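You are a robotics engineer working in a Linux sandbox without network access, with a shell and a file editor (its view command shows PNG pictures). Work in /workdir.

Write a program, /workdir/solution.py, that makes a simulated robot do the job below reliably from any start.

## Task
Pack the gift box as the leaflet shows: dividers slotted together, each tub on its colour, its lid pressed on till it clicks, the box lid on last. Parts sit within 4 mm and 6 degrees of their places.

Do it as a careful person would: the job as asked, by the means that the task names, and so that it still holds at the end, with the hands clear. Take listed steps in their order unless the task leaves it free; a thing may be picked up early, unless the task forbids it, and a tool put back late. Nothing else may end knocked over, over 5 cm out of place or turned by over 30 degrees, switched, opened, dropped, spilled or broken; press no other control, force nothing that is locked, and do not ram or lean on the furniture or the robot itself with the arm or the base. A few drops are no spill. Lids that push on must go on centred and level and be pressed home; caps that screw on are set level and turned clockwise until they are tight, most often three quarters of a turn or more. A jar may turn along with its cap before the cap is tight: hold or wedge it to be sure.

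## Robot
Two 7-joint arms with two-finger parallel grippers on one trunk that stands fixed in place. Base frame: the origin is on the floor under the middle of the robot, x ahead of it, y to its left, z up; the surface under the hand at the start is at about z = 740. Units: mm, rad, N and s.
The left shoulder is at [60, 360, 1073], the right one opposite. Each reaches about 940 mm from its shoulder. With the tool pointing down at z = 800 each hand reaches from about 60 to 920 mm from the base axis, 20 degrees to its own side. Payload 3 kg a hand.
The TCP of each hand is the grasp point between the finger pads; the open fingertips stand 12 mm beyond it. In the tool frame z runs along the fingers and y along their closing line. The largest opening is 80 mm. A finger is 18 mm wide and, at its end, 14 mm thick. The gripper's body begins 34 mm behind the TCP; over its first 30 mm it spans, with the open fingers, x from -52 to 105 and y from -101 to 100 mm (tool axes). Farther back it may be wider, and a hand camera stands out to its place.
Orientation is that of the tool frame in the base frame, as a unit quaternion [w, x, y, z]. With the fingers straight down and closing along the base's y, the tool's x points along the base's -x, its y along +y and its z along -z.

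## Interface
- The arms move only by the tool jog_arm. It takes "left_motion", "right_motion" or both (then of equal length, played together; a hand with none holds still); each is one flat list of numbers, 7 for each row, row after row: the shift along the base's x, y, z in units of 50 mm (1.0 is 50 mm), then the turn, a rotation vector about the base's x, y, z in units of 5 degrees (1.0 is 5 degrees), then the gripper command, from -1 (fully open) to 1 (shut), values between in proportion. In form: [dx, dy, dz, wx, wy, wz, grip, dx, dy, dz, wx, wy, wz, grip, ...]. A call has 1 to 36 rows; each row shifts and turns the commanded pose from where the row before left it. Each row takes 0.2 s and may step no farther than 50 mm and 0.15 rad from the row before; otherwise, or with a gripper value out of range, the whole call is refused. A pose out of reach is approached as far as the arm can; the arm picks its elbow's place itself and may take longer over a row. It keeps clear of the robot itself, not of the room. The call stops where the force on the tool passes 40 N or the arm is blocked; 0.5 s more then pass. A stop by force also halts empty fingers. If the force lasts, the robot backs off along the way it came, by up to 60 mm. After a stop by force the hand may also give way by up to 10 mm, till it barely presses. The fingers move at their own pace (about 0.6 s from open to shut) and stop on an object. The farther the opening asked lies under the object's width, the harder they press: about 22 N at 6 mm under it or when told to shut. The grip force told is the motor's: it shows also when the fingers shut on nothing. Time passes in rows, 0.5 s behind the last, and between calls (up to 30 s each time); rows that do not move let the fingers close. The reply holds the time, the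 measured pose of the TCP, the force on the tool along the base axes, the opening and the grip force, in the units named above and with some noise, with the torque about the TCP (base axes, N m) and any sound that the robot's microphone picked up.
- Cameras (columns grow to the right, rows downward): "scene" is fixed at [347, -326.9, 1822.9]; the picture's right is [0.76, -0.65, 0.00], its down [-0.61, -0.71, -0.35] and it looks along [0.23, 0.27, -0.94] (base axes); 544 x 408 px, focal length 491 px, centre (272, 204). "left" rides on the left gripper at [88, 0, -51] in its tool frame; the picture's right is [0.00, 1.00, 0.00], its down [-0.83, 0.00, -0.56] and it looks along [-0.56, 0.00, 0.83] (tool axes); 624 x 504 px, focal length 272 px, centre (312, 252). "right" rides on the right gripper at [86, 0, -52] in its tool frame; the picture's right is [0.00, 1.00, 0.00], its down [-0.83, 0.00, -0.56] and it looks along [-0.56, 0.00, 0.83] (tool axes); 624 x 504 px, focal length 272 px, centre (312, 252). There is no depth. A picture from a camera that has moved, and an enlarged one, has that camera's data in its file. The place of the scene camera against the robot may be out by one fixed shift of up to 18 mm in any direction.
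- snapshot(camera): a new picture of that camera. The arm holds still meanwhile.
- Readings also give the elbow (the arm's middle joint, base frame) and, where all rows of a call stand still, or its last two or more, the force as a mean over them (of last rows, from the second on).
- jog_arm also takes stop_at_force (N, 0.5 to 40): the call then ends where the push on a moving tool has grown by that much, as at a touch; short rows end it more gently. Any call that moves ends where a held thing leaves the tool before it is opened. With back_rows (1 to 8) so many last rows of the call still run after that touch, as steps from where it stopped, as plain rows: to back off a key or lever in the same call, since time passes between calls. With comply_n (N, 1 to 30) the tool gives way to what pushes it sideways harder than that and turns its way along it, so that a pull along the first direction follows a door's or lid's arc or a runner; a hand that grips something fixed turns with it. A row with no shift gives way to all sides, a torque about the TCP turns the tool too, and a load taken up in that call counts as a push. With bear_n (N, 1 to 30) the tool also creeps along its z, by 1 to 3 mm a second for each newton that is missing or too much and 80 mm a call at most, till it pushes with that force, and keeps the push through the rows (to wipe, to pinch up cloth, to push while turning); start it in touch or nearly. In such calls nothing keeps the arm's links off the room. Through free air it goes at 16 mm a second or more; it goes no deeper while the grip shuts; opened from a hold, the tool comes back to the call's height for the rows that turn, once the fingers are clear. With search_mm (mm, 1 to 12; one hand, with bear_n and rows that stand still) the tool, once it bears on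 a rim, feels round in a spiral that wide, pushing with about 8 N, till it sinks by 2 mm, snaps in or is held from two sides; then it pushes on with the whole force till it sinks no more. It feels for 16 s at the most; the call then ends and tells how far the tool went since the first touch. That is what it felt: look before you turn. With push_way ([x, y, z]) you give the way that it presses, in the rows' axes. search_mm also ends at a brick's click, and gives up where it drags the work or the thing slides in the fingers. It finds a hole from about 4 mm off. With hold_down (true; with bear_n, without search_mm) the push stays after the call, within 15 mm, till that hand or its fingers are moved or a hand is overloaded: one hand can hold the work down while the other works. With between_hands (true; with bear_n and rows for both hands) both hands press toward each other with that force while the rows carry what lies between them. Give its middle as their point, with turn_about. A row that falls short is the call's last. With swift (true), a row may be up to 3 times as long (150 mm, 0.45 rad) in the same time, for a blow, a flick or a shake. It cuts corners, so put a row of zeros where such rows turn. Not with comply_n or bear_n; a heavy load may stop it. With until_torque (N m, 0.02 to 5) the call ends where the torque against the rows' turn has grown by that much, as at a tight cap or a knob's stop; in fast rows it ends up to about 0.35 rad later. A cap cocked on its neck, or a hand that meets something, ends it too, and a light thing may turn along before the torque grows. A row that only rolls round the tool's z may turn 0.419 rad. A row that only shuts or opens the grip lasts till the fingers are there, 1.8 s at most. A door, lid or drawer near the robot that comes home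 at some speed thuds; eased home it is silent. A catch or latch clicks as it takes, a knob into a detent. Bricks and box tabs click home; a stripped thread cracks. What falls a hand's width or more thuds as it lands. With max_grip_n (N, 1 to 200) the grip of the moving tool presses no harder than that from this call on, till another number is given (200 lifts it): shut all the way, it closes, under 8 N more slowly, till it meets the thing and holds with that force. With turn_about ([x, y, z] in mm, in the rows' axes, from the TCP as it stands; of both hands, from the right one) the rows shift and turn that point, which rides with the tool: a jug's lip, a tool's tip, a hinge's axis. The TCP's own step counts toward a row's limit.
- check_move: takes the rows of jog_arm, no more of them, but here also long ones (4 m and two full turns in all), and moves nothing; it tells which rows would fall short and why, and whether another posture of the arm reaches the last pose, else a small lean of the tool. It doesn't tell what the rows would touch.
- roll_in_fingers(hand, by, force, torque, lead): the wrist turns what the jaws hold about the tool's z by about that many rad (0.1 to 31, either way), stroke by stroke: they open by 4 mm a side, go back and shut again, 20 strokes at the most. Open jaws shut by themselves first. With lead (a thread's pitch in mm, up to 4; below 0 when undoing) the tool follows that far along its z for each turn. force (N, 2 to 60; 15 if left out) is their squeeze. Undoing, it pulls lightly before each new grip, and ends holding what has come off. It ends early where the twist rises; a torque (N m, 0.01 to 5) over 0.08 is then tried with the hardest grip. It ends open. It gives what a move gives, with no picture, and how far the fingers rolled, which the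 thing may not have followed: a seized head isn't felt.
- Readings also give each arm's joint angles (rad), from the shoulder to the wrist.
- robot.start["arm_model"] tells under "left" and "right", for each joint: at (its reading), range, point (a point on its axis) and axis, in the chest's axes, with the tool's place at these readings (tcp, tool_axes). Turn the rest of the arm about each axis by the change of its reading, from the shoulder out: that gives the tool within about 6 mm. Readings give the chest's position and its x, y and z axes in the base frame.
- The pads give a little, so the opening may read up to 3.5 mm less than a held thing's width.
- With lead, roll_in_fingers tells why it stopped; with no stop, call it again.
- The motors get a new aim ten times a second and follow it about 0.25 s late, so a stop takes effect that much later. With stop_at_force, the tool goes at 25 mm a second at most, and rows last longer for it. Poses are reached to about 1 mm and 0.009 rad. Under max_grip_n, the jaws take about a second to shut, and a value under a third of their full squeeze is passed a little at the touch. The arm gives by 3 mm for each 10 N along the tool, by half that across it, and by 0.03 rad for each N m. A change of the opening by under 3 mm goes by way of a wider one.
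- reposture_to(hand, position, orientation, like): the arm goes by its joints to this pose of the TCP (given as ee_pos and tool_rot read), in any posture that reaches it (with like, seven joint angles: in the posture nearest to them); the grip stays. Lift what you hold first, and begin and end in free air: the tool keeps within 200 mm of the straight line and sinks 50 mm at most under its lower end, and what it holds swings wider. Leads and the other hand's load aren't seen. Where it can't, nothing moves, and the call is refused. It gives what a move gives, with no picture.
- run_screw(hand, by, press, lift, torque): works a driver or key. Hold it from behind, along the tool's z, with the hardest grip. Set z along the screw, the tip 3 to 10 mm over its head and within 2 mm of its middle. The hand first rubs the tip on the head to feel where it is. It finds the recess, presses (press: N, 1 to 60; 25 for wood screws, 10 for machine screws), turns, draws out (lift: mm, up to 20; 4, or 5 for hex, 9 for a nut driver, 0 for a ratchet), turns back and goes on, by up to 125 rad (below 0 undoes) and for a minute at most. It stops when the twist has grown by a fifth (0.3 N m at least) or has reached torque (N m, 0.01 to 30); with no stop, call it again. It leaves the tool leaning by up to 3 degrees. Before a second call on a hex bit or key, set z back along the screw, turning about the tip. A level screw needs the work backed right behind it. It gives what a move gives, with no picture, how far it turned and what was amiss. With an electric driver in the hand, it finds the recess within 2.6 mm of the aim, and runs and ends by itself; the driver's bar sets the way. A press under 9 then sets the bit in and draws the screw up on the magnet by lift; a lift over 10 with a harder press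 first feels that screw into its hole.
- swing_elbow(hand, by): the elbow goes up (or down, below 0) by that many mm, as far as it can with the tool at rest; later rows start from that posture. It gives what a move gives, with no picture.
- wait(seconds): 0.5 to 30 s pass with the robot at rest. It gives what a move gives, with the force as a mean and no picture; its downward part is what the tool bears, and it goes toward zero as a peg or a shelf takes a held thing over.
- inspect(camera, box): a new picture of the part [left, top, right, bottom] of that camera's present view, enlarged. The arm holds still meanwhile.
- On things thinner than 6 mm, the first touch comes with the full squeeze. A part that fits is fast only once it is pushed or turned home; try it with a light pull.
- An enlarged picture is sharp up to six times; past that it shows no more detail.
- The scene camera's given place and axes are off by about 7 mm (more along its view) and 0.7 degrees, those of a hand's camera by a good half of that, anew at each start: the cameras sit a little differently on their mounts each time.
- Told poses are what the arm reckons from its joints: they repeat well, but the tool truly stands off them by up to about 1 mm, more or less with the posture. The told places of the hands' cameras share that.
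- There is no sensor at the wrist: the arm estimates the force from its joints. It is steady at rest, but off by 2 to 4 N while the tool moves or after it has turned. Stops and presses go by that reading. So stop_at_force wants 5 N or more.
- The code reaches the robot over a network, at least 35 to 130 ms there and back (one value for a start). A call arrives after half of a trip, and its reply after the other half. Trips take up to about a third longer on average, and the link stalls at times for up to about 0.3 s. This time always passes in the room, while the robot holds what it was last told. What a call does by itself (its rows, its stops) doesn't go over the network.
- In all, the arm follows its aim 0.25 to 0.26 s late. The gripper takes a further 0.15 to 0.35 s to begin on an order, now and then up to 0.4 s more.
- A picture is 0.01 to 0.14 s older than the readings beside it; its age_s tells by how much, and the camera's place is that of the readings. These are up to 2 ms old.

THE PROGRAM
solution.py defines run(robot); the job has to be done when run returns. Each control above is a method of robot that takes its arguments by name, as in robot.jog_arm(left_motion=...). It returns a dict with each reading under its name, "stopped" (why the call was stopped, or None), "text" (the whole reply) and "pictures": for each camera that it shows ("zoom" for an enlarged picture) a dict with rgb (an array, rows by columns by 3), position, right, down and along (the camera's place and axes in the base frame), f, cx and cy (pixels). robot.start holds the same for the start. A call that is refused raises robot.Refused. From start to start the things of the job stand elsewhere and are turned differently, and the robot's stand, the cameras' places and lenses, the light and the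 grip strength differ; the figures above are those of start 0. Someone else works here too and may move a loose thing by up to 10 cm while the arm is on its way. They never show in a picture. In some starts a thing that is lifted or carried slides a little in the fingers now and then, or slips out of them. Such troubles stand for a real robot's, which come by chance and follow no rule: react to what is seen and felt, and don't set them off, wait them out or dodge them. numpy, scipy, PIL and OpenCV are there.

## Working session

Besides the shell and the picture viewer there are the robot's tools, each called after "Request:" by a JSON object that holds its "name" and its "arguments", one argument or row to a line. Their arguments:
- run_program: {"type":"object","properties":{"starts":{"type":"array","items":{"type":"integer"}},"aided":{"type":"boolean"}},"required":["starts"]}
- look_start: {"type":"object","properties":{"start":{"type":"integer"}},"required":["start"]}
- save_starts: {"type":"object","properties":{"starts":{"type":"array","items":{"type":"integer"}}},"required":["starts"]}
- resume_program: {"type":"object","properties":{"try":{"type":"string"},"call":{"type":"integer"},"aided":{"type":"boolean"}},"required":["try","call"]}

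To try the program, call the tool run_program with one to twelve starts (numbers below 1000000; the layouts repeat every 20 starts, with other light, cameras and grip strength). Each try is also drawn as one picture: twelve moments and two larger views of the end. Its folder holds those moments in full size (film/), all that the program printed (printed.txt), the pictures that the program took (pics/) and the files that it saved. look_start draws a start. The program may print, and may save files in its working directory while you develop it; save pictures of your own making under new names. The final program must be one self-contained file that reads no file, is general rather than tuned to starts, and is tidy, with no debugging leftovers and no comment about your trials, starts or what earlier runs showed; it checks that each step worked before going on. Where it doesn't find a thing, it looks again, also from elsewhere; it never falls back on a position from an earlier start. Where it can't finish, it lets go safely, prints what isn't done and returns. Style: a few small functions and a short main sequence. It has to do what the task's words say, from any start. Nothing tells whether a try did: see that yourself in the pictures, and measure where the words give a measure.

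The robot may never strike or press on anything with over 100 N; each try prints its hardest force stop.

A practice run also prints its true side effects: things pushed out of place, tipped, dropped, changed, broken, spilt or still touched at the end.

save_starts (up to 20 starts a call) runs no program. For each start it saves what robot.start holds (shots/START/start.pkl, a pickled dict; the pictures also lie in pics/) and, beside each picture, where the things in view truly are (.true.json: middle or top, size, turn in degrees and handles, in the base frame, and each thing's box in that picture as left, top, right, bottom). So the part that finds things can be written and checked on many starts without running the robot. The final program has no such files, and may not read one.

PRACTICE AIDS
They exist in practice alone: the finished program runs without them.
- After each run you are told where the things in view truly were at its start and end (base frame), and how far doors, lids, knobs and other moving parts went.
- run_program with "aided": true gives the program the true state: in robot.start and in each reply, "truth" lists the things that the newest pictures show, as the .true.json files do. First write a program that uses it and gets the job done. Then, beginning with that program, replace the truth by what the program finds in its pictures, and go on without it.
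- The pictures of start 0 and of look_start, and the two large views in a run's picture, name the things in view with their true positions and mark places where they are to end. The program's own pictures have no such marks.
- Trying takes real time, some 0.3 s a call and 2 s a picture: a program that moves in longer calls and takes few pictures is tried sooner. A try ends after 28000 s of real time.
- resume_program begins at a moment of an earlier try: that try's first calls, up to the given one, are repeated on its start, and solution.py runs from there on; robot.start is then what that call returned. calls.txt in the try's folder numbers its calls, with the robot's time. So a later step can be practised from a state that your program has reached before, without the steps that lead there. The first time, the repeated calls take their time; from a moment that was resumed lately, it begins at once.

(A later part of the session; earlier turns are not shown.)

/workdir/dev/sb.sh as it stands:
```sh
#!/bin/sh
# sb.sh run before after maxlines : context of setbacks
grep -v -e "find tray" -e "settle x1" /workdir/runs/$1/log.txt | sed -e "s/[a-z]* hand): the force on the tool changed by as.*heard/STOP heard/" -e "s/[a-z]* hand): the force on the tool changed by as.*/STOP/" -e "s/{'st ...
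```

```bash
cd /workdir; python dev/stat.py 017 | grep -v "start2[23]"; for s in 10 18 27; do echo "== $s"; grep -B4 -A0 "SETBACK the left hand" runs/017_start$s/log.txt | grep -e pick -e "left the" | cut -c1-110; done; sh dev/sb.sh 017_start16 4 12 30
```

```text
SLIDE 017_start16 76 short divider [-13.9   0.    0.4] tilt 18.2 m 0.27
SLIDE 017_start18 421 box lid [ 0.   2.  -4.8] tilt 0.2 m 0.71
SLIDE 017_start24 75 short divider [-1.4 -0.3 -5.4] tilt 0.9 m 0.73
SLIDE 017_start25 77 short divider [ -4.3   0.2 -11.6] tilt 8.1 m 0.74
SLIDE 017_start25 169 cashew tub [ 1.7  0.6 -5. ] tilt 1.5 m 0.71
SLIDE 017_start27 84 short divider [-1.   0.   3.5] tilt 2.1 m 0.66
SLIDE 017_start27 91 short divider [6.7 0.4 5.5] tilt 8.8 m 0.74
MOVED 017_start27 156 almond tub [-2.4  4.5 -0. ] m 0.87
as_held box lid        n= 10 m 0.60/0.79 tilt [0.4 0.9] mvxy [0.9 2.5 2.8] mvz [-4.8 -0.9  0. ] exy [1.3 2.8 2.9] ez [-2.1 -1.2 -0.5]
as_held long divider   n= 13 m 0.53/0.73 tilt [0.7 2.5] mvxy [0.9 1.6 5. ] mvz [-3.3 -0.6  0.7] exy [0.7 1.6 1.9] ez [-2.1 -1.2  0.8]
as_held short divider  n= 83 m 0.27/0.68 tilt [ 0.4 18.2] mvxy [ 0.6  3.3 13.9] mvz [-11.6   0.    6.6] exy [1.1 1.9 5.1] ez [-2.9 -0.1  1.2]
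as_held tub            n= 60 m 0.59/0.70 tilt [0.4 1.5] mvxy [0.6 1.1 1.8] mvz [-5.  -0.2  1. ] exy [0.7 1.4 1.7] ez [-0.9 -0.4  0.6]
as_held tub lid        n= 65 m 0.66/0.77 tilt [1.  1.6] mvxy [0.6 1.  1.6] mvz [-0.7  0.6  1.8] exy [0.8 1.3 1.9] ez [-0.3  0.4  0.9]
calibratebox            n= 72 m 0.67/0.84 tilt [0.4 1.1] mvxy [0.4 0.9 1.4] mvz [-0.1  1.2  3.3] exy [3.2 6.  9.5] ez [-8.9 -1.2  7.4]
confirm box lid        n= 10 m 0.76/0.83 tilt [0.4 0.7] mvxy [0.9 1.9 2.6] mvz [-1.3 -1.1 -0.9] exy [1.1 2.6 3. ] ez [-2.  -1.8 -1.6]
confirm long divider   n= 12 m 0.42/0.71 tilt [0.2 0.9] mvxy [0.3 0.5 0.8] mvz [-1.   0.1  1.3] exy [0.6 1.2 1.6] ez [-1.1 -0.2  0.4]
confirm short divider  n= 21 m 0.55/0.69 tilt [0.5 1.2] mvxy [0.3 0.6 1. ] mvz [-1.3  0.1  1.1] exy [0.9 1.7 2. ] ez [-2.  -0.6  0.7]
confirm tub            n= 60 m 0.65/0.82 tilt [0.3 1.1] mvxy [0.9 1.7 2.4] mvz [-0.2  0.3  0.8] exy [0.9 1.5 2. ] ez [-1.  -0.2  0.5]
confirm tub lid        n= 65 m 0.76/0.89 tilt [0.8 1. ] mvxy [1.  2.6 4.7] mvz [-0.4  0.3  1.3] exy [0.8 1.6 2. ] ez [-0.5  0.   0.8]
find_boxbox            n=168 m 0.30/0.76 tilt [0.1 0.4] mvxy [ 5.5 11.2 14.6] mvz [-11.   -2.6   7. ] exy [ 4.4 14.2 24.3] ez [-11.   -2.4   7. ]
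fitted  box            n=407 m 0.51/0.73 tilt [0. 0.] mvxy [0.4 1.4 4.5] mvz [-0.4  0.   0.4] exy [0.8 1.6 2.5] ez [-1.4 -0.4  0.2]
place   tub            n= 60 m 0.64/0.88 tilt [0. 0.] mvxy [0.8 1.8 2.5] mvz [-0.1  0.1  0.3] exy [0.7 1.2 2.1] ez [-0.7 -0.2  0.2]
sight   box lid        n= 15 m 0.43/0.54 tilt [0. 0.] mvxy [2.  3.2 3.5] mvz [-0.2 -0.1  0. ] exy [2.1 4.  4.3] ez [-0.1  0.2  0.5]
sight   long divider   n= 13 m 0.55/0.83 tilt [1.2 1.5] mvxy [1.6 2.2 2.6] mvz [0. 0. 0.] exy [0.7 1.4 1.9] ez [-0.7 -0.6  0.2]
sight   short divider  n= 34 m 0.76/0.85 tilt [0.9 1.9] mvxy [0.8 1.6 2.5] mvz [0. 0. 0.] exy [0.8 1.5 2.1] ez [0.1 0.3 0.6]
sight   tub            n= 67 m 0.64/0.78 tilt [0. 0.] mvxy [1.1 2.3 5.1] mvz [-0.3 -0.1  0.1] exy [0.7 1.2 1.6] ez [-0.4 -0.2  0. ]
sight   tub lid        n= 65 m 0.02/0.89 tilt [0. 0.] mvxy [0.9 1.3 1.9] mvz [-0.4 -0.1  0.1] exy [0.6 1.1 1.4] ez [-0.9 -0.6 -0.4]
== 10
    pick almond tub [492.4 416.7 740. ] yaw -45 lean 0.0
  #130 t=248.1 left [492.3, 416.3, 842.2] F [-0.7, -1.0, -2.0] w 0.0 jog_arm ft hand): the held thing left the
!! SETBACK the left hand was stopped: stopped in row 4 (left hand): the held thing left the tool; the commande
== 18
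    pick walnut tub [499.1 358.5 739.8] yaw -45 lean 0.0
  #119 t=223.7 left [498.2, 358.1, 841.0] F [-0.5, 2.1, -2.2] w 0.0 jog_arm ft hand): the held thing left the 
!! SETBACK the left hand was stopped: stopped in row 4 (left hand): the held thing left the tool; the commande
== 27
    pick almond tub [550.2  64.5 739.9] yaw -45 lean 0.0
  #148 t=266.5 left [549.8, 64.8, 841.6] F [0.5, 0.8, -0.6] w 0.0 jog_arm ft hand): the held thing left the to
!! SETBACK the left hand was stopped: stopped in row 4 (left hand): the held thing left the tool; the commande
    pick raisin tub [572.4 174.6 743.8] yaw -45 lean 0.0
  #214 t=374.0 left [571.9, 174.8, 844.8] F [-0.4, -0.6, -0.9] w 0.0 jog_arm ft hand): the held thing left the
!! SETBACK the left hand was stopped: stopped in row 4 (left hand): the held thing left the tool; the commande
 #70 t=138.9 left [620.6, 238.8, 771.3] F [1.6, 0.5, -0.1] w 20.3 f8} 
 #75 S'left'}
 #76 S'right'}
 fit as_held short divider m=0.27 at [494.9 -76. 841.7] h=4.9 tilt=18.2 moved [-13.9 0. 0.4] err [3. -0.7 32.1] dyaw -0.1 ttilt 42 1.9s
!! SETBACK the short divider is not seen in the hand
 #79 t=163.8 left [621.9, 239.6, 844.2] F [0.6, -0.2, 0.2] w 1.8 f7} STOP
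 #85 t=180.3 left [400.5, 79.8, 1060.0] F [-1.1, 1.5, 3.2] w 79.8 reposture_to 
 #86 S'left'}
 fit fitted box m=0.54 at [507.5 -93.1 739.4] h=5.5 tilt=0.0 moved [-3.1 -3.3 -0. ] err [0.5 -1.1 -0.6] dyaw -0.5 0.1s
 #88 S'left'}
 find short divider [621. 230. -87.] [623. 204. -87.] [620. 257. -87.]
 #90 S'left'}
 fit sight short divider m=0.76 at [620.8 229.6 748.3] h=-87.2 tilt=0.5 moved [0.2 -0.6 -0. ] err [-0. -0.4 0.3] dyaw -0.2 0.0s
 pick short divider [621. 229.6 748.3] yaw -87 lean 0.0
 #92 t=192.6 left [619.0, 264.5, 771.4] F [0.1, 0.7, 0.4] w 19.8 f8} 
 #97 S'left'}
 #98 S'right'}
```

```bash
cd /workdir; cat runs/017_start18/printed.txt | cut -c1-60;  grep -n -e "confirm tub lid" -e "box lid" runs/017_start18/log.txt | sed -e 's/  */ /g' | cut -c1-150 | grep -v "find box lid \[ 76"; for s in 10 18 27; do python - <<E
import pickle
C=pickle.load(open('runs/017_start$s/calls.pkl','rb'))
for i,(n,k,r) in enumerate(C):
    if 'left the tool' in (r.get('stopped') or ''):
        p=C[i-1][2]; a={t['name']:t for t in p['truth']}
        print($s,i,r['t']-p['t'],[(t['name'],a[t['name']]['centre'],t['centre'],t['tilt']) for t in r['truth'] if t['name'] in a and t['centre']!=a[t['name']]['centre'] and 'short' not in t['name'] and 'lid' not in t['name']],p['left_gripper_force'],p['left_gripper_width'],r.get('heard'))
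E
done
```

```text
Setback: the left hand was stopped: stopped in row 4 (left h
Setback: the tub lid does not stay in its place
Setback: the box lid is not where it was
The gift box is packed.
256: fit confirm tub lid m=0.91 at [ 663.7 -138. 778.3] h=45.0 tilt=0.8 moved [ 0.2 -0.1 0.3] err [-0.2 -2. -0.2] ttilt 0 0.0s
277: fit confirm tub lid m=0.91 at [ 595.7 -141. 778.5] h=45.0 tilt=0.7 moved [-2.1 -2.4 0.5] err [-0.3 -2. -0. ] ttilt 0 0.0s
288: fit confirm tub lid m=0.88 at [ 596.9 -138. 778.4] h=45.0 tilt=0.7 moved [ 1. -1.1 0.4] err [-0.1 -1.9 -0.1] ttilt 0 0.0s
308: fit confirm tub lid m=0.87 at [660.3 -67.4 778.3] h=45.0 tilt=0.9 moved [-0.3 4.2 0.3] err [-3.6 68.7 -0.2] ttilt 0 0.0s
319: fit confirm tub lid m=0.87 at [660.9 -67.2 778.7] h=45.0 tilt=0.8 moved [0.3 4. 0.4] err [-3.1 68.9 0.2] ttilt 0 0.0s
330: fit confirm tub lid m=0.88 at [661.9 -67.1 778.5] h=45.0 tilt=0.9 moved [1. 3.7 0.3] err [-2. 68.9 -0. ] ttilt 0 0.0s
345: fit confirm tub lid m=0.88 at [661.5 -65.9 778.7] h=45.0 tilt=0.7 moved [1.5 4.5 0.5] err [-2.5 70.2 0.2] ttilt 0 0.0s
356: fit confirm tub lid m=0.86 at [664.7 -69.9 778.3] h=45.0 tilt=0.7 moved [ 1.1 -0.7 0.2] err [ 0.8 66.1 -0.2] ttilt 0 0.0s
378: fit confirm tub lid m=0.90 at [593.4 -70.7 778.5] h=45.0 tilt=0.9 moved [-1.7 1.2 0.4] err [ 0.5 -1.6 -0. ] ttilt 0 0.0s
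398: fit confirm tub lid m=0.86 at [665.5 -1.5 778.2] h=45.0 tilt=0.7 moved [ 2.1 -0.8 0.1] err [ 0.5 -1.5 -0.3] ttilt 0 0.0s
419: fit confirm tub lid m=0.76 at [596.2 -2.9 778.2] h=45.0 tilt=0.6 moved [ 0. -0.9 0. ] err [ 0.2 -1.8 -0.3] ttilt 0 0.0s
425: fit sight box lid m=0.54 at [ 762.7 -389.1 740. ] h=6.4 tilt=0.0 moved [-1.2 -3.3 -0. ] err [-0.3 -4.1 0.5] dyaw 0.4 ttilt 0 0.1s
427: fit sight box lid m=0.52 at [ 762.3 -386. 740. ] h=6.3 tilt=0.0 moved [-0. 3.1 -0. ] err [-0.7 -1. 0.5] dyaw 0.3 ttilt 0 0.1s
429: fit sight box lid m=0.51 at [ 762.5 -389.3 740. ] h=6.5 tilt=0.0 moved [-0.2 -3.3 -0. ] err [-0.5 -4.3 0.5] dyaw 0.5 ttilt 0 0.1s
431: fit sight box lid m=0.46 at [ 763.8 -388.8 740. ] h=6.6 tilt=0.0 moved [ 1.4 0.3 -0. ] err [ 0.8 -3.8 0.5] dyaw 0.6 ttilt 0 0.1s
432:!! SETBACK the box lid is not where it was
440: fit sight box lid m=0.53 at [ 762.9 -388.2 739.7] h=6.3 tilt=0.0 moved [-0.7 -2.3 -0.1] err [-0.1 -3.2 0.2] dyaw 0.3 ttilt 0 0.2s
441: pick box lid [ 762.9 -388.2 739.7] yaw 6 lean 0.0
446: fit as_held box lid m=0.71 at [629.8 -67.5 819.4] h=-0.3 tilt=0.2 moved [ 0. 2. -4.8] err [-0.2 -1.6 -2.1] dyaw -0.3 ttilt 0 0.0s
453: fit confirm box lid m=0.79 at [630.1 -69.2 753.5] h=0.1 tilt=0.7 moved [ 0.6 -0.1 -1.1] err [-0.2 -2.2 -2. ] dyaw 0.1 ttilt 0 0.0s
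10 130 1.9000000000000057 [('almond tub', [493.0, 416.0, 761.0], [487.0, 410.0, 761.0], 0)] 35.8 50.8 None
18 119 2.0999999999999943 [('walnut tub', [499.0, 358.0, 761.0], [491.0, 351.0, 761.0], 0)] 30.7 50.5 None
27 148 2.0 [('almond tub', [550.0, 64.0, 761.0], [541.0, 55.0, 761.0], 0)] 32.7 50.8 None
27 214 1.8999999999999773 [('raisin tub', [572.0, 173.0, 765.0], [555.0, 158.0, 765.0], 0)] 33.6 50.5 None
```

```bash
cd /workdir; ls; wc -l src/*.py; cat src/a_geometry.py src/b_parts.py
```

```text
dev
pics
runs
shots
solution.py
src
src_v1
src_v2
start0
view
   64 src/a_geometry.py
   68 src/b_parts.py
  220 src/c_vision.py
  102 src/d_arm.py
  101 src/e_bench.py
  177 src/f_handling.py
  153 src/g_job.py
  885 total
"""Packs the gift box: dividers, tubs, tub lids and the box lid, in the leaflet's order.

Every part is found in the hand cameras' pictures by fitting its outline.  A pose is a 4x4
matrix in the base frame; lengths are in mm and angles in degrees.
"""
from contextlib import suppress
from copy import copy
from dataclasses import dataclass, replace
from itertools import product

import cv2
import numpy as np
from numpy.linalg import inv, norm
from scipy.ndimage import binary_erosion, gaussian_filter1d
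from scipy.optimize import least_squares, linear_sum_assignment
from scipy.spatial.transform import Rotation

# ---------------------------------------------------------------- poses

TABLE = 740.0


def shift(x=0.0, y=0.0, z=0.0):
    pose = np.eye(4)
    pose[:3, 3] = x, y, z
    return pose


def turn(x=0.0, y=0.0, z=0.0):
    pose = np.eye(4)
    pose[:3, :3] = Rotation.from_rotvec([x, y, z], degrees=True).as_matrix()
    return pose


def step(six):
    return shift(*six[:3]) @ turn(*six[3:])


def apply(pose, points):
    return np.asarray(points, float) @ pose[:3, :3].T + pose[:3, 3]


def where(pose):
    return pose[:3, 3]


def heading(pose):
    return np.degrees(np.arctan2(pose[1, 0], pose[0, 0]))


def tilt(pose):
    return np.degrees(np.arccos(np.clip(pose[2, 2], -1, 1)))


def gap(a, b):
    """Level distance between two poses."""
    return norm(where(a)[:2] - where(b)[:2])


def tool_at(point, yaw=0.0, pitch=0.0):
    """Fingers down; the camera looks towards yaw, more steeply the greater the pitch."""
    return shift(*point) @ turn(z=yaw) @ turn(y=180 + pitch)


# ---------------------------------------------------------------- the parts

# Colours are (log red/green, log green/blue), which shade hardly changes.
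WOOD, RED, GOLD, STEEL = (0.22, 0.32), (0.90, 0.0), (0.24, 0.68), (0.0, 0.0)
TUB_COLOURS = {"pistachio": (-0.41, 0.50), "walnut": (-0.27, -0.28), "almond": (0.60, 0.36),
               "date": (0.26, -0.47), "cashew": (0.06, 0.14), "raisin": (0.18, 0.90)}
DARKER, LIGHTER = -1, 1     # in place of a colour: compared with what is round it
FLOOR = 4.0                 # height of the box floor, and of the trays' floors
CELLS = [(x, y) for y in (-68.0, 0.0, 68.0) for x in (34.0, -34.0)]


def ring(radius, z, x=0.0, y=0.0):
    angles = np.linspace(0, 2 * np.pi, 48, endpoint=False)
    return np.c_[x + radius * np.cos(angles), y + radius * np.sin(angles), np.full(48, z)]


def block(x, y, z):
    return np.array([(a, b, c) for a in x for b in y for c in z], float)


@dataclass(frozen=True, eq=False)
class Shape:
    """A thing as convex pieces (corner points, colour); its origin is under its middle."""
    name: str
    pieces: tuple
    rounding: float = 0.0   # radius of its corners, seen from above

    @property
    def points(self):
        return np.vstack([corners for corners, _ in self.pieces])

    @property
    def size(self):
        """Half its length, half its width, and its height."""
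        return self.points.max(0)

    @property
    def colour(self):
        return self.pieces[0][1]

    def seen_from(self, frame):
        return replace(self, pieces=tuple((apply(inv(frame), corners), colour) for corners, colour in self.pieces))

    def top_edge(self):
        """What shows of a divider against the box's floor, which has its colour."""
        return replace(self, pieces=((self.points[self.points[:, 2] > 0], LIGHTER),))


def tub_shape(name):
    body = np.vstack([ring(26, 0.5), ring(26.1, 33.5), ring(23.6, 41.8)])
    return Shape(name + " tub", ((body, TUB_COLOURS[name]), (ring(22.1, 41.8), DARKER)), 26)


def divider_shape(name, length):
    return Shape(name + " divider", ((block((-length / 2, length / 2), (-1, 1), (0, 26)), GOLD),))


BOX = Shape("box", ((block((-71, 71), (-105, 105), (FLOOR, 30)), RED),))
BOX_LID = Shape("box lid", ((block((-76, 76), (-110, 110), (0, 38)), RED),))
BOW = Shape("bow", ((block((-16, 16), (-38, 38), (38, 55)), GOLD),))
DIVIDERS = LONG, SHORT = divider_shape("long", 202), divider_shape("short", 134)
TUBS = {name: tub_shape(name) for name in TUB_COLOURS}
LID = Shape("tub lid", ((ring(21, 10.2), STEEL),
                        (np.vstack([ring(27.1, 0), ring(27.1, 10.3), ring(26.4, 11)]), GOLD)), 27)
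TRAY = Shape("tray", ((np.vstack([ring(14, z, x, y) for x in (-73.5, 73.5) for y in (-108.5, 108.5)
                                  for z in (2, 13)]), STEEL),), 14)
```

```bash
cd /workdir; cat src/c_vision.py src/d_arm.py
```

```text
# ---------------------------------------------------------------- seeing

OUTLINE_POINTS = 120


def chroma(rgb):
    logs = np.log(rgb + 6.0)
    return np.stack([logs[..., 0] - logs[..., 1], logs[..., 1] - logs[..., 2]], -1)


def colour_cast(rgb):
    """How far the camera's colours are off, judged by the wooden table."""
    colours, wood = chroma(cv2.blur(rgb.astype(np.float32), (5, 5)))[::4, ::4].reshape(-1, 2), WOOD
    for width in (0.2, 0.12, 0.12):
        wood = np.median(colours[norm(colours - wood, axis=1) < width], axis=0)
    return np.nan_to_num(wood - WOOD)


def hand_pieces(opening):
    """The fingers and the hand's body as convex pieces in the tool frame."""
    pieces = [block((-30, 30), (-101, 101), (-60, -35))]
    for side in (-1, 1):
        pad, back, knee, root = side * (opening / 2 + np.array([0, 15, 20, 37]))
        pieces.append(block((-9, 9), (pad, back), (-8, 12)))
        pieces.append(np.vstack([block((-10, 10), (pad, back), (-4,)), block((-16, 16), (knee, root), (-45,))]))
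    return pieces


class View:
    """A picture with its camera's pose and a mask of what is in plain view."""

    def __init__(self, picture, mount, cast=0.0):
        self.told = shift(*picture["position"])
        axes = np.c_[picture["right"], picture["down"], picture["along"]]
        self.told[:3, :3] = Rotation.from_matrix(axes).as_matrix()
        self.camera = self.told @ mount
        self.f, self.centre = picture["f"], np.array([picture["cx"], picture["cy"]]) - 0.5
        self.rgb = cv2.GaussianBlur(picture["rgb"].astype(np.float32), (0, 0), 0.7)
        self.cast = cast
        self.clear = np.ones(self.rgb.shape[:2], np.float32)

    def project(self, points):
        local = (points - where(self.camera)) @ self.camera[:3, :3]
        return self.centre + self.f * local[..., :2] / np.maximum(local[..., 2:], 1.0)

    def without(self, blocks):
        """The same view, less what these convex blocks hide."""
        view = copy(self)
        view.clear = self.clear.copy()
        for corners in blocks:
            if np.max((corners - where(self.camera)) @ self.camera[:3, 2]) > 1:
                hull = cv2.convexHull(np.clip(self.project(corners), -30000, 30000).astype(np.int32))
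                cv2.fillConvexPoly(view.clear, hull, 0.0)
        return view

    def unshaded(self):
        """The same view in even brightness, free of the glints and shadows on bare steel."""
        view = copy(self)
        view.rgb = 120 * (self.rgb + 6) / (self.rgb + 6).mean(2, keepdims=True) - 6
        return view

    def read(self, pixels):
        """Colours at a 2-D array of pixels, and whether each is in plain view."""
        pixels = pixels.astype(np.float32)
        rgb = cv2.remap(self.rgb, pixels, None, cv2.INTER_LINEAR, borderMode=cv2.BORDER_REPLICATE)
        return rgb, cv2.remap(self.clear, pixels, None, cv2.INTER_NEAREST) > 0

    def colours(self, points):
        rgb, seen = self.read(self.project(points))
        return chroma(rgb) - self.cast, seen

    def scale(self, pose):
        """Pixels to a millimetre at this pose."""
        return self.f / max((where(pose) - where(self.camera)) @ self.camera[:3, 2], 20.0)


def outline(view, pose, corners):
    """Points on a convex piece's outline (its own frame), with the outward normals in the picture."""
    pixels = view.project(apply(pose, corners))
    first = cv2.convexHull(pixels.astype(np.float32), returnPoints=False)[:, 0]
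    second = np.roll(first, -1)
    along = pixels[second] - pixels[first]
    length = norm(along, axis=1)
    counts = np.maximum(1, np.round(OUTLINE_POINTS * length ** 0.6 / np.sum(length ** 0.6))).astype(int)
    side = np.repeat(np.arange(len(first)), counts)
    share = np.concatenate([(np.arange(n) + 0.5) / n for n in counts])[:, None]
    normals = np.c_[along[:, 1], -along[:, 0]] / np.maximum(length, 1e-6)[:, None]
    return corners[first][side] * (1 - share) + corners[second][side] * share, normals[side]


def edges(view, pose, piece, reach):
    """Looks up to reach pixels across a piece's outline for the edge where its colour ends."""
    points, normals = outline(view, pose, piece[0])
    offsets = np.arange(-reach - 4, reach + 4.1, 0.5)
    pixels = view.project(apply(pose, points))[:, None] + offsets[:, None] * normals[:, None]
    rgb, seen = view.read(pixels)
    if piece[1] in (DARKER, LIGHTER):
        brightness = np.log(gaussian_filter1d(rgb.mean(2), 1.0, axis=1) + 10)
        rise = 10 * piece[1] * (brightness[:, 5:-7] - brightness[:, 7:-5])
    else:
        unlike = gaussian_filter1d(norm(chroma(rgb) - view.cast - piece[1], axis=2), 1.5, axis=1)
        rise = (unlike[:, 12:] - unlike[:, :-12]) / (0.25 + unlike[:, :-12])
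    slope = norm(gaussian_filter1d(rgb, 1.2, axis=1, order=1), axis=2)[:, 6:-6]
    slope /= 20 + gaussian_filter1d(rgb.mean(2), 6, axis=1)[:, 6:-6]
    strength = slope * np.clip(rise + 0.1, 0, 1)
    best = 1 + np.argmax((strength * np.exp(-0.7 * (offsets[6:-6] / reach) ** 2))[:, 1:-1], axis=1)
    rows = np.arange(len(best))
    before, peak, after = (strength[rows, best + i] for i in (-1, 0, 1))
    nudge = np.clip((after - before) / np.maximum(2 * peak - before - after, 1e-6) / 4, -0.25, 0.25)
    found = pixels[rows, best + 6] + nudge[:, None] * normals
    weight = np.clip(peak / 0.02, 0, 1) * (peak >= np.maximum(before, after))
    visible = seen[rows, best + 2] & seen[rows, best + 10]
    return points[visible], normals[visible], found[visible], weight[visible]


def fit(views, shape, pose, freedom, doubt=8.0):
    """Refines a pose, good to doubt mm, by the shape's edges in these views.

    freedom: how far it may be off along and about its own axes.  Returns the pose and its
    match, the share of the outline that lies on edges."""
    start, six, freedom = pose, np.zeros(6), np.maximum(freedom, 1e-4)
    scale = max(view.scale(pose) for view in views)
    for reach in np.geomspace(max(doubt * scale, 3), 3, 6).round():
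        measured = [(view, *edges(view, pose, piece, reach)) for view in views for piece in shape.pieces]
        weight = np.concatenate([m[4] for m in measured])
        if len(weight) < 12:
            return start, 0.0

        def misses(six):
            moved = start @ step(six)
            return np.concatenate([np.sum((view.project(apply(moved, points)) - found) * normals, 1)
                                   for view, points, normals, found, _ in measured])

        slopes = np.stack([(misses(six + d) - misses(six)) / 0.01 for d in 0.01 * np.eye(6)], 1) * freedom
        for softness in (reach / 2, reach / 3, reach / 4):
            miss = misses(six)
            trust = weight / (1 + (miss / softness) ** 2) ** 2 / softness ** 2 / 4
            six -= freedom * np.linalg.solve(slopes.T * trust @ slopes + np.eye(6),
                                             slopes.T * trust @ miss + six / freedom)
        pose = start @ step(six)
    expected = max(len(weight), 0.4 * OUTLINE_POINTS * len(measured))
    return pose, float(np.sum(weight * (np.abs(misses(six)) < 1.0 + 0.3 * scale)) / expected)


def best_of(fits):
    return max(fits, key=lambda pose_and_match: pose_and_match[1])


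def refit(views, shape, pose, freedom, doubt=5.0, turns=(turn(),)):
    """Like fit, but a poor match gives way to a clearly better one begun from around the pose."""
    first = fit(views, shape, pose, freedom, doubt)
    if first[1] > 0.6:
        return first
    offsets = product(*[(-0.8 * far, 0, 0.8 * far) if far > 2.5 else (0,) for far in freedom[:3]])
    best = best_of(fit(views, shape, pose @ shift(*offset) @ turned, freedom, doubt)
                   for offset, turned in product(offsets, turns))
    return best if best[1] > first[1] + 0.12 else first


def stencil(shape, yaw, cell):
    """The edges of the shape's top, seen from above, as complex numbers of twice their direction."""
    half = int(norm(shape.size[:2]) / cell) + 4
    marks = np.zeros((2 * half + 1,) * 2, np.complex64)
    for corners, _ in shape.pieces:
        top = apply(turn(z=yaw), corners[corners[:, 2] > corners[:, 2].max() - 0.5]) / cell + half
        top = cv2.convexHull(top[:, :2].astype(np.float32))[:, 0]
        for a, b in zip(top, np.roll(top, -1, 0)):
            along = complex(*(b - a))
            places = np.linspace(a, b, int(2 * abs(along)) + 1, endpoint=False).round().astype(int)
            np.add.at(marks, tuple(places.T), -along ** 2 / abs(along) / len(places))
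    return marks / np.abs(marks).sum()


def candidates(view, shape, level, region, yaws, count):
    """The poses within a region (x0, x1, y0, y1) where edges of its colour are most like the shape's top."""
    cell = 2.0
    border = int(norm(shape.size[:2]) / cell) + 4
    xs, ys = (np.arange(low - cell * border, high + cell * border, cell) for low, high in (region[:2], region[2:]))
    grid = np.stack(np.meshgrid(xs, ys, [level + shape.size[2]], indexing="ij"), -1)[:, :, 0]
    rgb, seen = view.read(view.project(grid))
    width = np.clip(0.5 * norm(np.subtract(shape.colour, WOOD)), 0.15, 0.3)
    likeness = np.exp(-np.sum((chroma(rgb) - view.cast - shape.colour) ** 2, 2) / width ** 2)
    slope_x, slope_y = np.gradient(cv2.GaussianBlur(np.log(rgb + 10), (0, 0), 0.6), axis=(0, 1))
    slope = slope_x + 1j * slope_y
    field = np.sum(slope ** 2, 2) / (np.sum(np.abs(slope) ** 2, 2) + 0.005)
    field *= (0.15 + cv2.dilate(likeness, np.ones((3, 3)))) * binary_erosion(seen, iterations=2)
    scores = np.array([sum(cv2.filter2D(np.float32(part(field)), -1, np.float32(part(marks))) for part in (np.real, np.imag))
                       for marks in (stencil(shape, yaw, cell) for yaw in yaws)])[:, border:-border, border:-border]
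    best, found = scores.max(0), []
    while len(found) < count and best.max() > 0.06:
        i, j = np.unravel_index(best.argmax(), best.shape)
        found.append(shift(xs[i + border], ys[j + border], level) @ turn(z=yaws[scores[:, i, j].argmax()]))
        cv2.circle(best, (int(j), int(i)), 6, -1.0, -1)
    return found


def has_its_colour(view, shape, pose):
    """Whether the colour just inside the outline is the shape's own rather than another thing's."""
    points, normals = outline(view, pose, shape.pieces[0][0])
    inwards = np.array([2, 3])[:, None, None] * max(0.7 * view.scale(pose), 1.0) * normals
    rgb, seen = view.read(view.project(apply(pose, points)) - inwards)
    if not seen.any():
        return False
    colour = np.median(chroma(rgb[seen]), axis=0) - view.cast
    known = np.array([shape.colour, WOOD, RED, STEEL, *TUB_COLOURS.values()])
    distances = np.min([norm(colour - depth * known, axis=1) for depth in np.linspace(0.6, 1.1, 6)], axis=0)
    return distances[0] < max(distances.min() + 0.05, 0.15)


def find(view, shape, level, region, yaws=(0,), count=8):
    """The poses of the things of this shape that stand within a region, the best match first."""
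    freedom = [8, 8, 1, 0, 0, 4 * (len(yaws) > 1)]
    fits = [fit([view], shape, pose, freedom) for pose in candidates(view, shape, level, region, yaws, count)]
    found = []
    for pose, match in sorted(fits, key=lambda pair: -pair[1]):
        if match > 0.43 and has_its_colour(view, shape, pose) and all(gap(pose, other) > 25 for other in found):
            found.append(pose)
    return found


# ---------------------------------------------------------------- moving

SAFE = TABLE + 100          # the empty fingers clear everything here


class Setback(Exception):
    """A step that did not work out."""


def need(condition, complaint):
    if not condition:
        raise Setback(complaint)


class Arm:
    """One arm with its gripper and its camera."""

    def __init__(self, robot, name, side):
        self.robot, self.name, self.side = robot, name, side
        self.shoulder = shift(60, 360 * side, 1073)
        self.reply, self.opening, self.clicks = robot.start, 80.0, 0
        self.taken_at = None    # the tool's pose where it took what it holds
        self.mount, self.cast = np.eye(4), colour_cast(robot.start["pictures"][name]["rgb"])

    @property
    def pose(self):
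        w, x, y, z = self.reply[self.name + "_tool_rot"]
        pose = shift(*self.reply[self.name + "_ee_pos"])
        pose[:3, :3] = Rotation.from_quat([x, y, z, w]).as_matrix()
        return pose

    @property
    def width(self):
        return self.reply[self.name + "_gripper_width"]

    def hand(self):
        return [apply(self.pose, piece) for piece in hand_pieces(self.width)]

    def way_to(self, goal):
        turning = Rotation.from_matrix(goal[:3, :3] @ self.pose[:3, :3].T).as_rotvec(degrees=True)
        return np.r_[where(goal) - where(self.pose), turning]

    def jog(self, way, shares, **options):
        """Goes the way in rows of these shares; returns why it was stopped, if it was."""
        rows = [[*share * way[:3] / 50, *share * way[3:] / 5, 1 - self.opening / 40] for share in shares]
        for first in range(0, len(rows), 36):
            motion = [float(number) for row in rows[first:first + 36] for number in row]
            self.reply = self.robot.jog_arm(**{self.name + "_motion": motion}, **options)
            self.clicks += "snap" in str(self.reply.get("heard"))
            if self.reply["stopped"]:
                break
        return self.reply["stopped"]

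    def move(self, goal):
        """Goes straight to a pose through free air, easing in and out."""
        way = self.way_to(goal)
        count = int(max(norm(way[:3]) / 31.5, norm(way[3:]) / 5)) + 2
        shares = np.diff(1 - np.cos(np.linspace(0, np.pi, count + 1))) / 2
        stopped = self.jog(way, [*shares, 0])
        need(not stopped, f"the {self.name} hand was stopped: {stopped}")

    def settle(self, goal):
        """Goes to a pose and corrects what it is off."""
        for _ in range(3):
            self.move(goal)
            way = self.way_to(goal)
            if norm(way[:2]) < 1.0 and abs(way[2]) < 1.5 and norm(way[3:]) < 0.6:
                break
        need(norm(way) < 3, f"the {self.name} hand does not reach")

    def feel(self, goal, force):
        """Goes slowly to a pose; returns whether it met something on the way."""
        way = self.way_to(goal)
        count = int(norm(way[:3]) / 2.5) + 1
        return bool(self.jog(way, [1 / count] * count + [0], stop_at_force=force))

    def rise(self, height):
        if where(self.pose)[2] < height:
            self.move(shift(z=height - where(self.pose)[2]) @ self.pose)

    def withdraw(self, goal):
        """Goes to a pose high over the bench and brings in the elbow, which wanders outwards."""
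        self.rise(SAFE)
        try:
            self.move(goal)
        finally:
            angles = np.array(self.reply[self.name + "_joint angles"])
            if abs(angles[2]) > 0.15:
                angles[[0, 2, 4]] = angles[0] + angles[2], 0, 0
                self.reply = self.robot.reposture_to(
                    hand=self.name, position=self.reply[self.name + "_ee_pos"],
                    orientation=self.reply[self.name + "_tool_rot"], like=angles.tolist())

    def fingers(self, opening, squeeze=200):
        self.opening = opening
        self.jog(np.zeros(6), [0, 0, 0], max_grip_n=squeeze)

    def look(self):
        picture = self.robot.snapshot(camera=self.name)["pictures"][self.name]
        return View(picture, self.mount, self.cast).without(self.hand())
```

```bash
cd /workdir; cat src/e_bench.py src/f_handling.py
```

```text
# ---------------------------------------------------------------- the bench

TURNS = np.arange(-30, 31, 3)
ON_TABLE = [6, 6, 0.5, 0, 0, 3]
BOX_REGION = (400, 800, -250, 200)


class Bench:
    """The two arms and what is known of the box."""

    def __init__(self, robot):
        self.troubles = Setback, robot.Refused
        self.left, self.right = Arm(robot, "left", 1), Arm(robot, "right", -1)
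        self.box = shift(590, -30, TABLE)
        self.cells = {}     # each tub's cell, in the box's frame
        self.packed = []    # the parts that are in the box

    def near_box(self, x, y, z):
        return where(self.box) + [x, y, z]

    def other(self, arm):
        return self.right if arm is self.left else self.left

    def park(self, arm):
        aside = tool_at((600, where(self.box)[1] + 380 * arm.side, TABLE + 260))
        if norm(arm.way_to(aside)) > 20:
            arm.withdraw(aside)

    def survey(self, arm, attempt):
        """A picture of this arm's half of the table, from another place at each attempt."""
        x, y, pitch = [(-40, 270, 15), (20, 350, 25), (-110, 170, 5)][attempt % 3]
        self.park(self.other(arm))
        arm.rise(SAFE)
        arm.opening = 80
        arm.withdraw(tool_at(self.near_box(x, (y if arm.side > 0 else -70 - y), 320), 0, pitch))
        return arm.look()

    def refind_box(self, views):
        """Follows the box, which may have been moved."""
        def fitted(pose):
            hidden = [apply(pose @ part.seat, part.shape.points) for part in self.packed]
            return refit([view.without(hidden) for view in views], BOX, pose, ON_TABLE)

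        pose, match = fitted(self.box)
        if match < 0.4:
            guesses = candidates(views[-1], BOX, TABLE, BOX_REGION, TURNS, 3)
            pose, match = best_of([(pose, match), *map(fitted, guesses)])
        need(match > 0.4, "the box is not where it was")
        self.box = pose


def find_box(view):
    """The empty box, as it seems to stand to a camera that may sit askew."""
    fits = [fit([view], BOX, pose, [10, 10, 8, 0.5, 0.5, 5], 14) for pose in candidates(view, BOX, TABLE, BOX_REGION, TURNS, 2)]
    need(fits and best_of(fits)[1] > 0.4, "the box is not to be seen")
    return best_of(fits)[0]


def read_spots(view, box):
    """Which tub belongs in which cell, by the colours on the box's floor."""
    colours = [np.median(view.colours(apply(box, ring(20, FLOOR, *cell))[None])[0][0], axis=0) for cell in CELLS]
    names, unlike = list(TUB_COLOURS), np.array(colours)[:, None] - list(TUB_COLOURS.values())
    cells, tubs = linear_sum_assignment(np.sum(unlike ** 2, axis=2))
    return {names[tub]: shift(*CELLS[cell], FLOOR) for cell, tub in zip(cells, tubs)}


def calibrate(bench, arm):
    """Finds how the camera truly sits on the hand, from three looks at the empty box."""
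    sights, marks = [], np.vstack([BOX.points, [(*cell, FLOOR) for cell in CELLS]])
    for x, y, z, yaw, pitch in [(-40, 0, 160, 0, 5), (-30, 0, 200, -45, -5), (20, 20, 160, -90, 15)]:
        arm.move(tool_at(bench.near_box(x, y * arm.side, z), yaw * arm.side, pitch))
        view = arm.look()
        pose = find_box(view)
        bench.cells = bench.cells or read_spots(view, pose)
        spots = [(apply(cell, ring(27, 0)), TUB_COLOURS[name]) for name, cell in bench.cells.items()]
        pose, match = fit([view], replace(BOX, pieces=(*BOX.pieces, *spots)), pose, [10, 10, 8, 1, 1, 5], 6)
        need(match > 0.55, "the box is not seen clearly")
        sights.append((view, view.project(apply(pose, marks))))

    def misses(guess):
        for view, _ in sights:
            view.camera = view.told @ step(guess[:6])
        box = shift(*guess[6:8], TABLE) @ turn(z=guess[8])
        return np.ravel([view.project(apply(box, marks)) - pixels for view, pixels in sights])

    best = least_squares(misses, [0, 0, 0, 0, 0, 0, *where(pose)[:2], heading(pose)])
    need(np.std(best.fun) < 1.5, "the looks at the box disagree")
    arm.mount, bench.box = step(best.x[:6]), shift(*best.x[6:8], TABLE) @ turn(z=best.x[8])


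def get_ready(bench, attempt):
    for arm in (bench.right, bench.left):
        arm.rise(TABLE + 220)
        bench.park(arm)
    bench.cells = {}
    bench.box = shift(*where(find_box(bench.survey(bench.left, attempt + 2)))[:2], TABLE)
    for arm in (bench.right, bench.left):
        bench.park(bench.other(arm))
        calibrate(bench, arm)


# ---------------------------------------------------------------- picking and placing


@dataclass(frozen=True, eq=False)
class Part:
    """A thing that goes into the box, and how it is handled."""
    shape: Shape
    seat: np.ndarray        # its place in the box's frame
    arm: Arm
    tool: np.ndarray        # the tool's pose in its frame
    width: float            # what the gripper reads when it holds it
    opening: float          # the gripper's opening round it
    depth: float            # how far it sinks into its place
    lookout: tuple          # from where it is looked at, as a shift of the tool in its frame
    side_view: tuple = ()   # the other camera's view of it: yaw, distance and how far under it to aim
    sag: float = 0.0        # room left under it on the way, in case an end swings down

    def in_hand(self):
        return abs(self.arm.width - self.width) < min(2, self.width / 2)


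def clearance(points, shape, pose):
    """How near these points come to a standing thing; of a tray only the rim counts."""
    local = apply(inv(pose), points)
    beyond = np.abs(local[:, :2]) - shape.size[:2] + shape.rounding
    outside = norm(np.maximum(beyond, 0), axis=1) + np.minimum(beyond.max(1), 0) - shape.rounding
    if shape is TRAY:
        outside = np.abs(outside + 2.75) - 2.75
    return np.maximum(outside, 2 * (local[:, 2] - shape.size[2])).min()


def roomiest(part, pose, obstacles):
    """A round part's pose, turned so that the hand has most room to take it, and that room."""
    edge = part.opening / 2
    hand = np.vstack([block((-9, 0, 9), np.outer((-1, 1), np.linspace(part.width / 2 + 2, edge + 14, 7)).ravel(), (12,)),
                      block((-12, 12), (-edge - 24, edge + 24), (-18,)),
                      block((-32, 0, 32), np.linspace(-100, 100, 11), (-34,)),
                      block((60, 80, 105), (-20, 20), (-34,))])
    poses = [shift(*where(pose)) @ turn(z=-part.arm.side * (45 + yaw)) for yaw in sorted(range(-85, 86, 5), key=abs)]
    return best_of((pose, min(7.0, *(clearance(apply(pose @ part.tool, hand), *thing) for thing in obstacles)))
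                   for pose in poses)


def leaning(part, *poses):
    """The round part, held with the fingers leaning forward as far as it takes to reach these poses."""
    lean = np.clip((max(gap(pose, part.arm.shoulder) for pose in poses) - 780) / 3.5, 0, 15)
    return replace(part, tool=shift(z=lean / 8) @ part.tool @ turn(y=-lean))


def upright(pose):
    """The pose of a part that may lean, once the fingers have set it straight."""
    return shift(*apply(pose, (0, 0, 13))) @ shift(z=-13) @ turn(z=heading(pose))


def sight(part, pose):
    """Looks at a loose part from close by till it is seen where it was expected; returns its pose."""
    leans = (-8, 0, 8) if part.shape in DIVIDERS else (0,)
    freedom = [6, 6, 0.3, max(leans) / 2, 0, 0 if part.shape.rounding else 3]
    part.arm.opening = part.opening
    for _ in range(4):
        part.arm.move(pose @ shift(*part.lookout) @ part.tool)
        view, expected = part.arm.look(), pose
        pose, match = refit([view], part.shape, pose, freedom, 8, [turn(x=lean) for lean in leans])
        need(match > 0.4 and has_its_colour(view, part.shape, pose), f"the {part.shape.name} is not where it was")
        pose = upright(pose)
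        if gap(pose, expected) < 3:
            return pose
    raise Setback(f"the {part.shape.name} does not lie still")


def nudge(part, pose, obstacles):
    """Slides a lid, under the shut fingertips, to where the fingers can get round it."""
    def room(goal):
        return min(roomiest(part, goal, obstacles)[1], *(clearance(apply(goal, LID.points), *thing) for thing in obstacles))

    arm, way = part.arm, max(ring(16, 0)[::4], key=lambda way: room(shift(*way) @ pose))
    touch = sight(part, pose) @ tool_at((0, 0, LID.size[2] + 12))
    arm.opening = 0
    arm.settle(shift(z=10) @ touch)
    need(arm.feel(shift(z=-5) @ touch, 5), "the fingers missed the tub lid")
    arm.jog(np.r_[way, 0, 0, 0], [1 / 8] * 8 + [0], bear_n=6)
    arm.rise(SAFE)


def pick(part, pose):
    arm = part.arm
    arm.opening = part.opening
    goal = pose @ part.tool
    arm.settle(shift(z=22) @ goal)
    need(not arm.feel(goal, 8), f"the fingers met something beside the {part.shape.name}")
    arm.fingers(0)
    if not part.in_hand():
        arm.fingers(part.opening)
        raise Setback(f"the fingers missed the {part.shape.name}")
    arm.taken_at = goal
    arm.rise(where(goal)[2] + part.lookout[2] + part.sag + 4)


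def look_over(bench, part, pose):
    """Brings the hand to its lookout over this pose of the part; returns the views of it."""
    arm, other, pose = part.arm, bench.other(part.arm), pose @ shift(*part.lookout)
    arm.move(pose @ part.tool)
    if not part.side_view:
        return [arm.look()]
    yaw, distance, under = part.side_view
    tool = tool_at((0, 0, 0), heading(bench.box) + yaw, -24)
    aim = apply(tool, np.array([86, 0, -52]) + distance * np.array([-0.56, 0, 0.83]))
    other.move(shift(*where(pose) - aim) @ shift(z=-under) @ tool)
    return [arm.look().without(other.hand()), other.look().without(arm.hand())]


def as_held(part, views):
    """The part with the tool where it truly is on it, for it may have slid or swung in the fingers."""
    arm, swings = part.arm, [turn(y=angle) for angle in range(-18, 19, 6)]
    need(part.in_hand(), f"the {part.shape.name} slipped out")
    pose, match = refit(views, part.shape.seen_from(part.tool), arm.pose, [8, 0.5, 8, 0.3, 6, 0.3], 12, swings)
    need(match > 0.35, f"the {part.shape.name} is not seen in the hand")
    slide = inv(pose) @ arm.pose
    arm.taken_at = arm.taken_at @ slide
    return replace(part, tool=part.tool @ slide)


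def press(arm, clicks):
    """Presses the held lid down till there have been more than so many clicks."""
    outward = np.r_[(where(arm.pose) - where(arm.shoulder))[:2] / gap(arm.pose, arm.shoulder), 0]
    for depth in (9, 14):
        if arm.clicks == clicks:
            push = -depth * (np.array([0, 0, 1]) + 0.35 * outward)     # the arm gives outwards under the load
            arm.feel(shift(*push) @ arm.pose, 30)
            arm.move(shift(*-0.85 * push) @ arm.pose)


def place(bench, part, on=None):
    """Sets the held part into its seat, or clicks it on to the packed part under that, and lets go."""
    arm, target, clicks = part.arm, bench.box @ part.seat, part.arm.clicks
    for _ in range(5):
        views, expected = look_over(bench, part, shift(z=part.sag) @ target), target
        part = as_held(part, views)
        views = [view.without([apply(arm.pose @ inv(part.tool), part.shape.points)]) for view in views]
        bench.refind_box(views)
        target = bench.box @ part.seat
        if gap(target, expected) > 10:
            continue
        if on:
            under, match = refit(views, on.shape, bench.box @ on.seat, [4, 4, 0.3, 0, 0, 0])
            need(match > 0.35, f"the {on.shape.name} is not in its place")
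            target[:2, 3] = where(under)[:2]
        goal = target @ part.tool
        arm.settle(shift(z=part.depth + 6) @ goal)
        arm.feel(shift(z=-4) @ goal, 7)
        need(part.in_hand(), f"the {part.shape.name} slipped out")
        down = where(arm.pose)[2] < where(goal)[2] + 5
        if down and on:
            press(arm, clicks)
        if arm.clicks > clicks if on else down:
            return let_go(arm)
        arm.rise(where(goal)[2] + part.depth + 6)
    raise Setback(f"the {part.shape.name} does not go into its place")


def let_go(arm):
    arm.fingers(0, squeeze=5)       # a hard grip flicks the part aside as it opens
    arm.fingers(min(arm.width + 10, 80))
    arm.taken_at = None
    arm.rise(SAFE)


def put_back(arm):
    """Returns what the hand still holds to where it was taken."""
    if arm.taken_at is not None and arm.width > 1:
        arm.rise(where(arm.taken_at)[2] + 100)
        arm.move(shift(z=100) @ arm.taken_at)
        arm.feel(shift(z=-2) @ arm.taken_at, 7)
        let_go(arm)
    arm.taken_at = None
```

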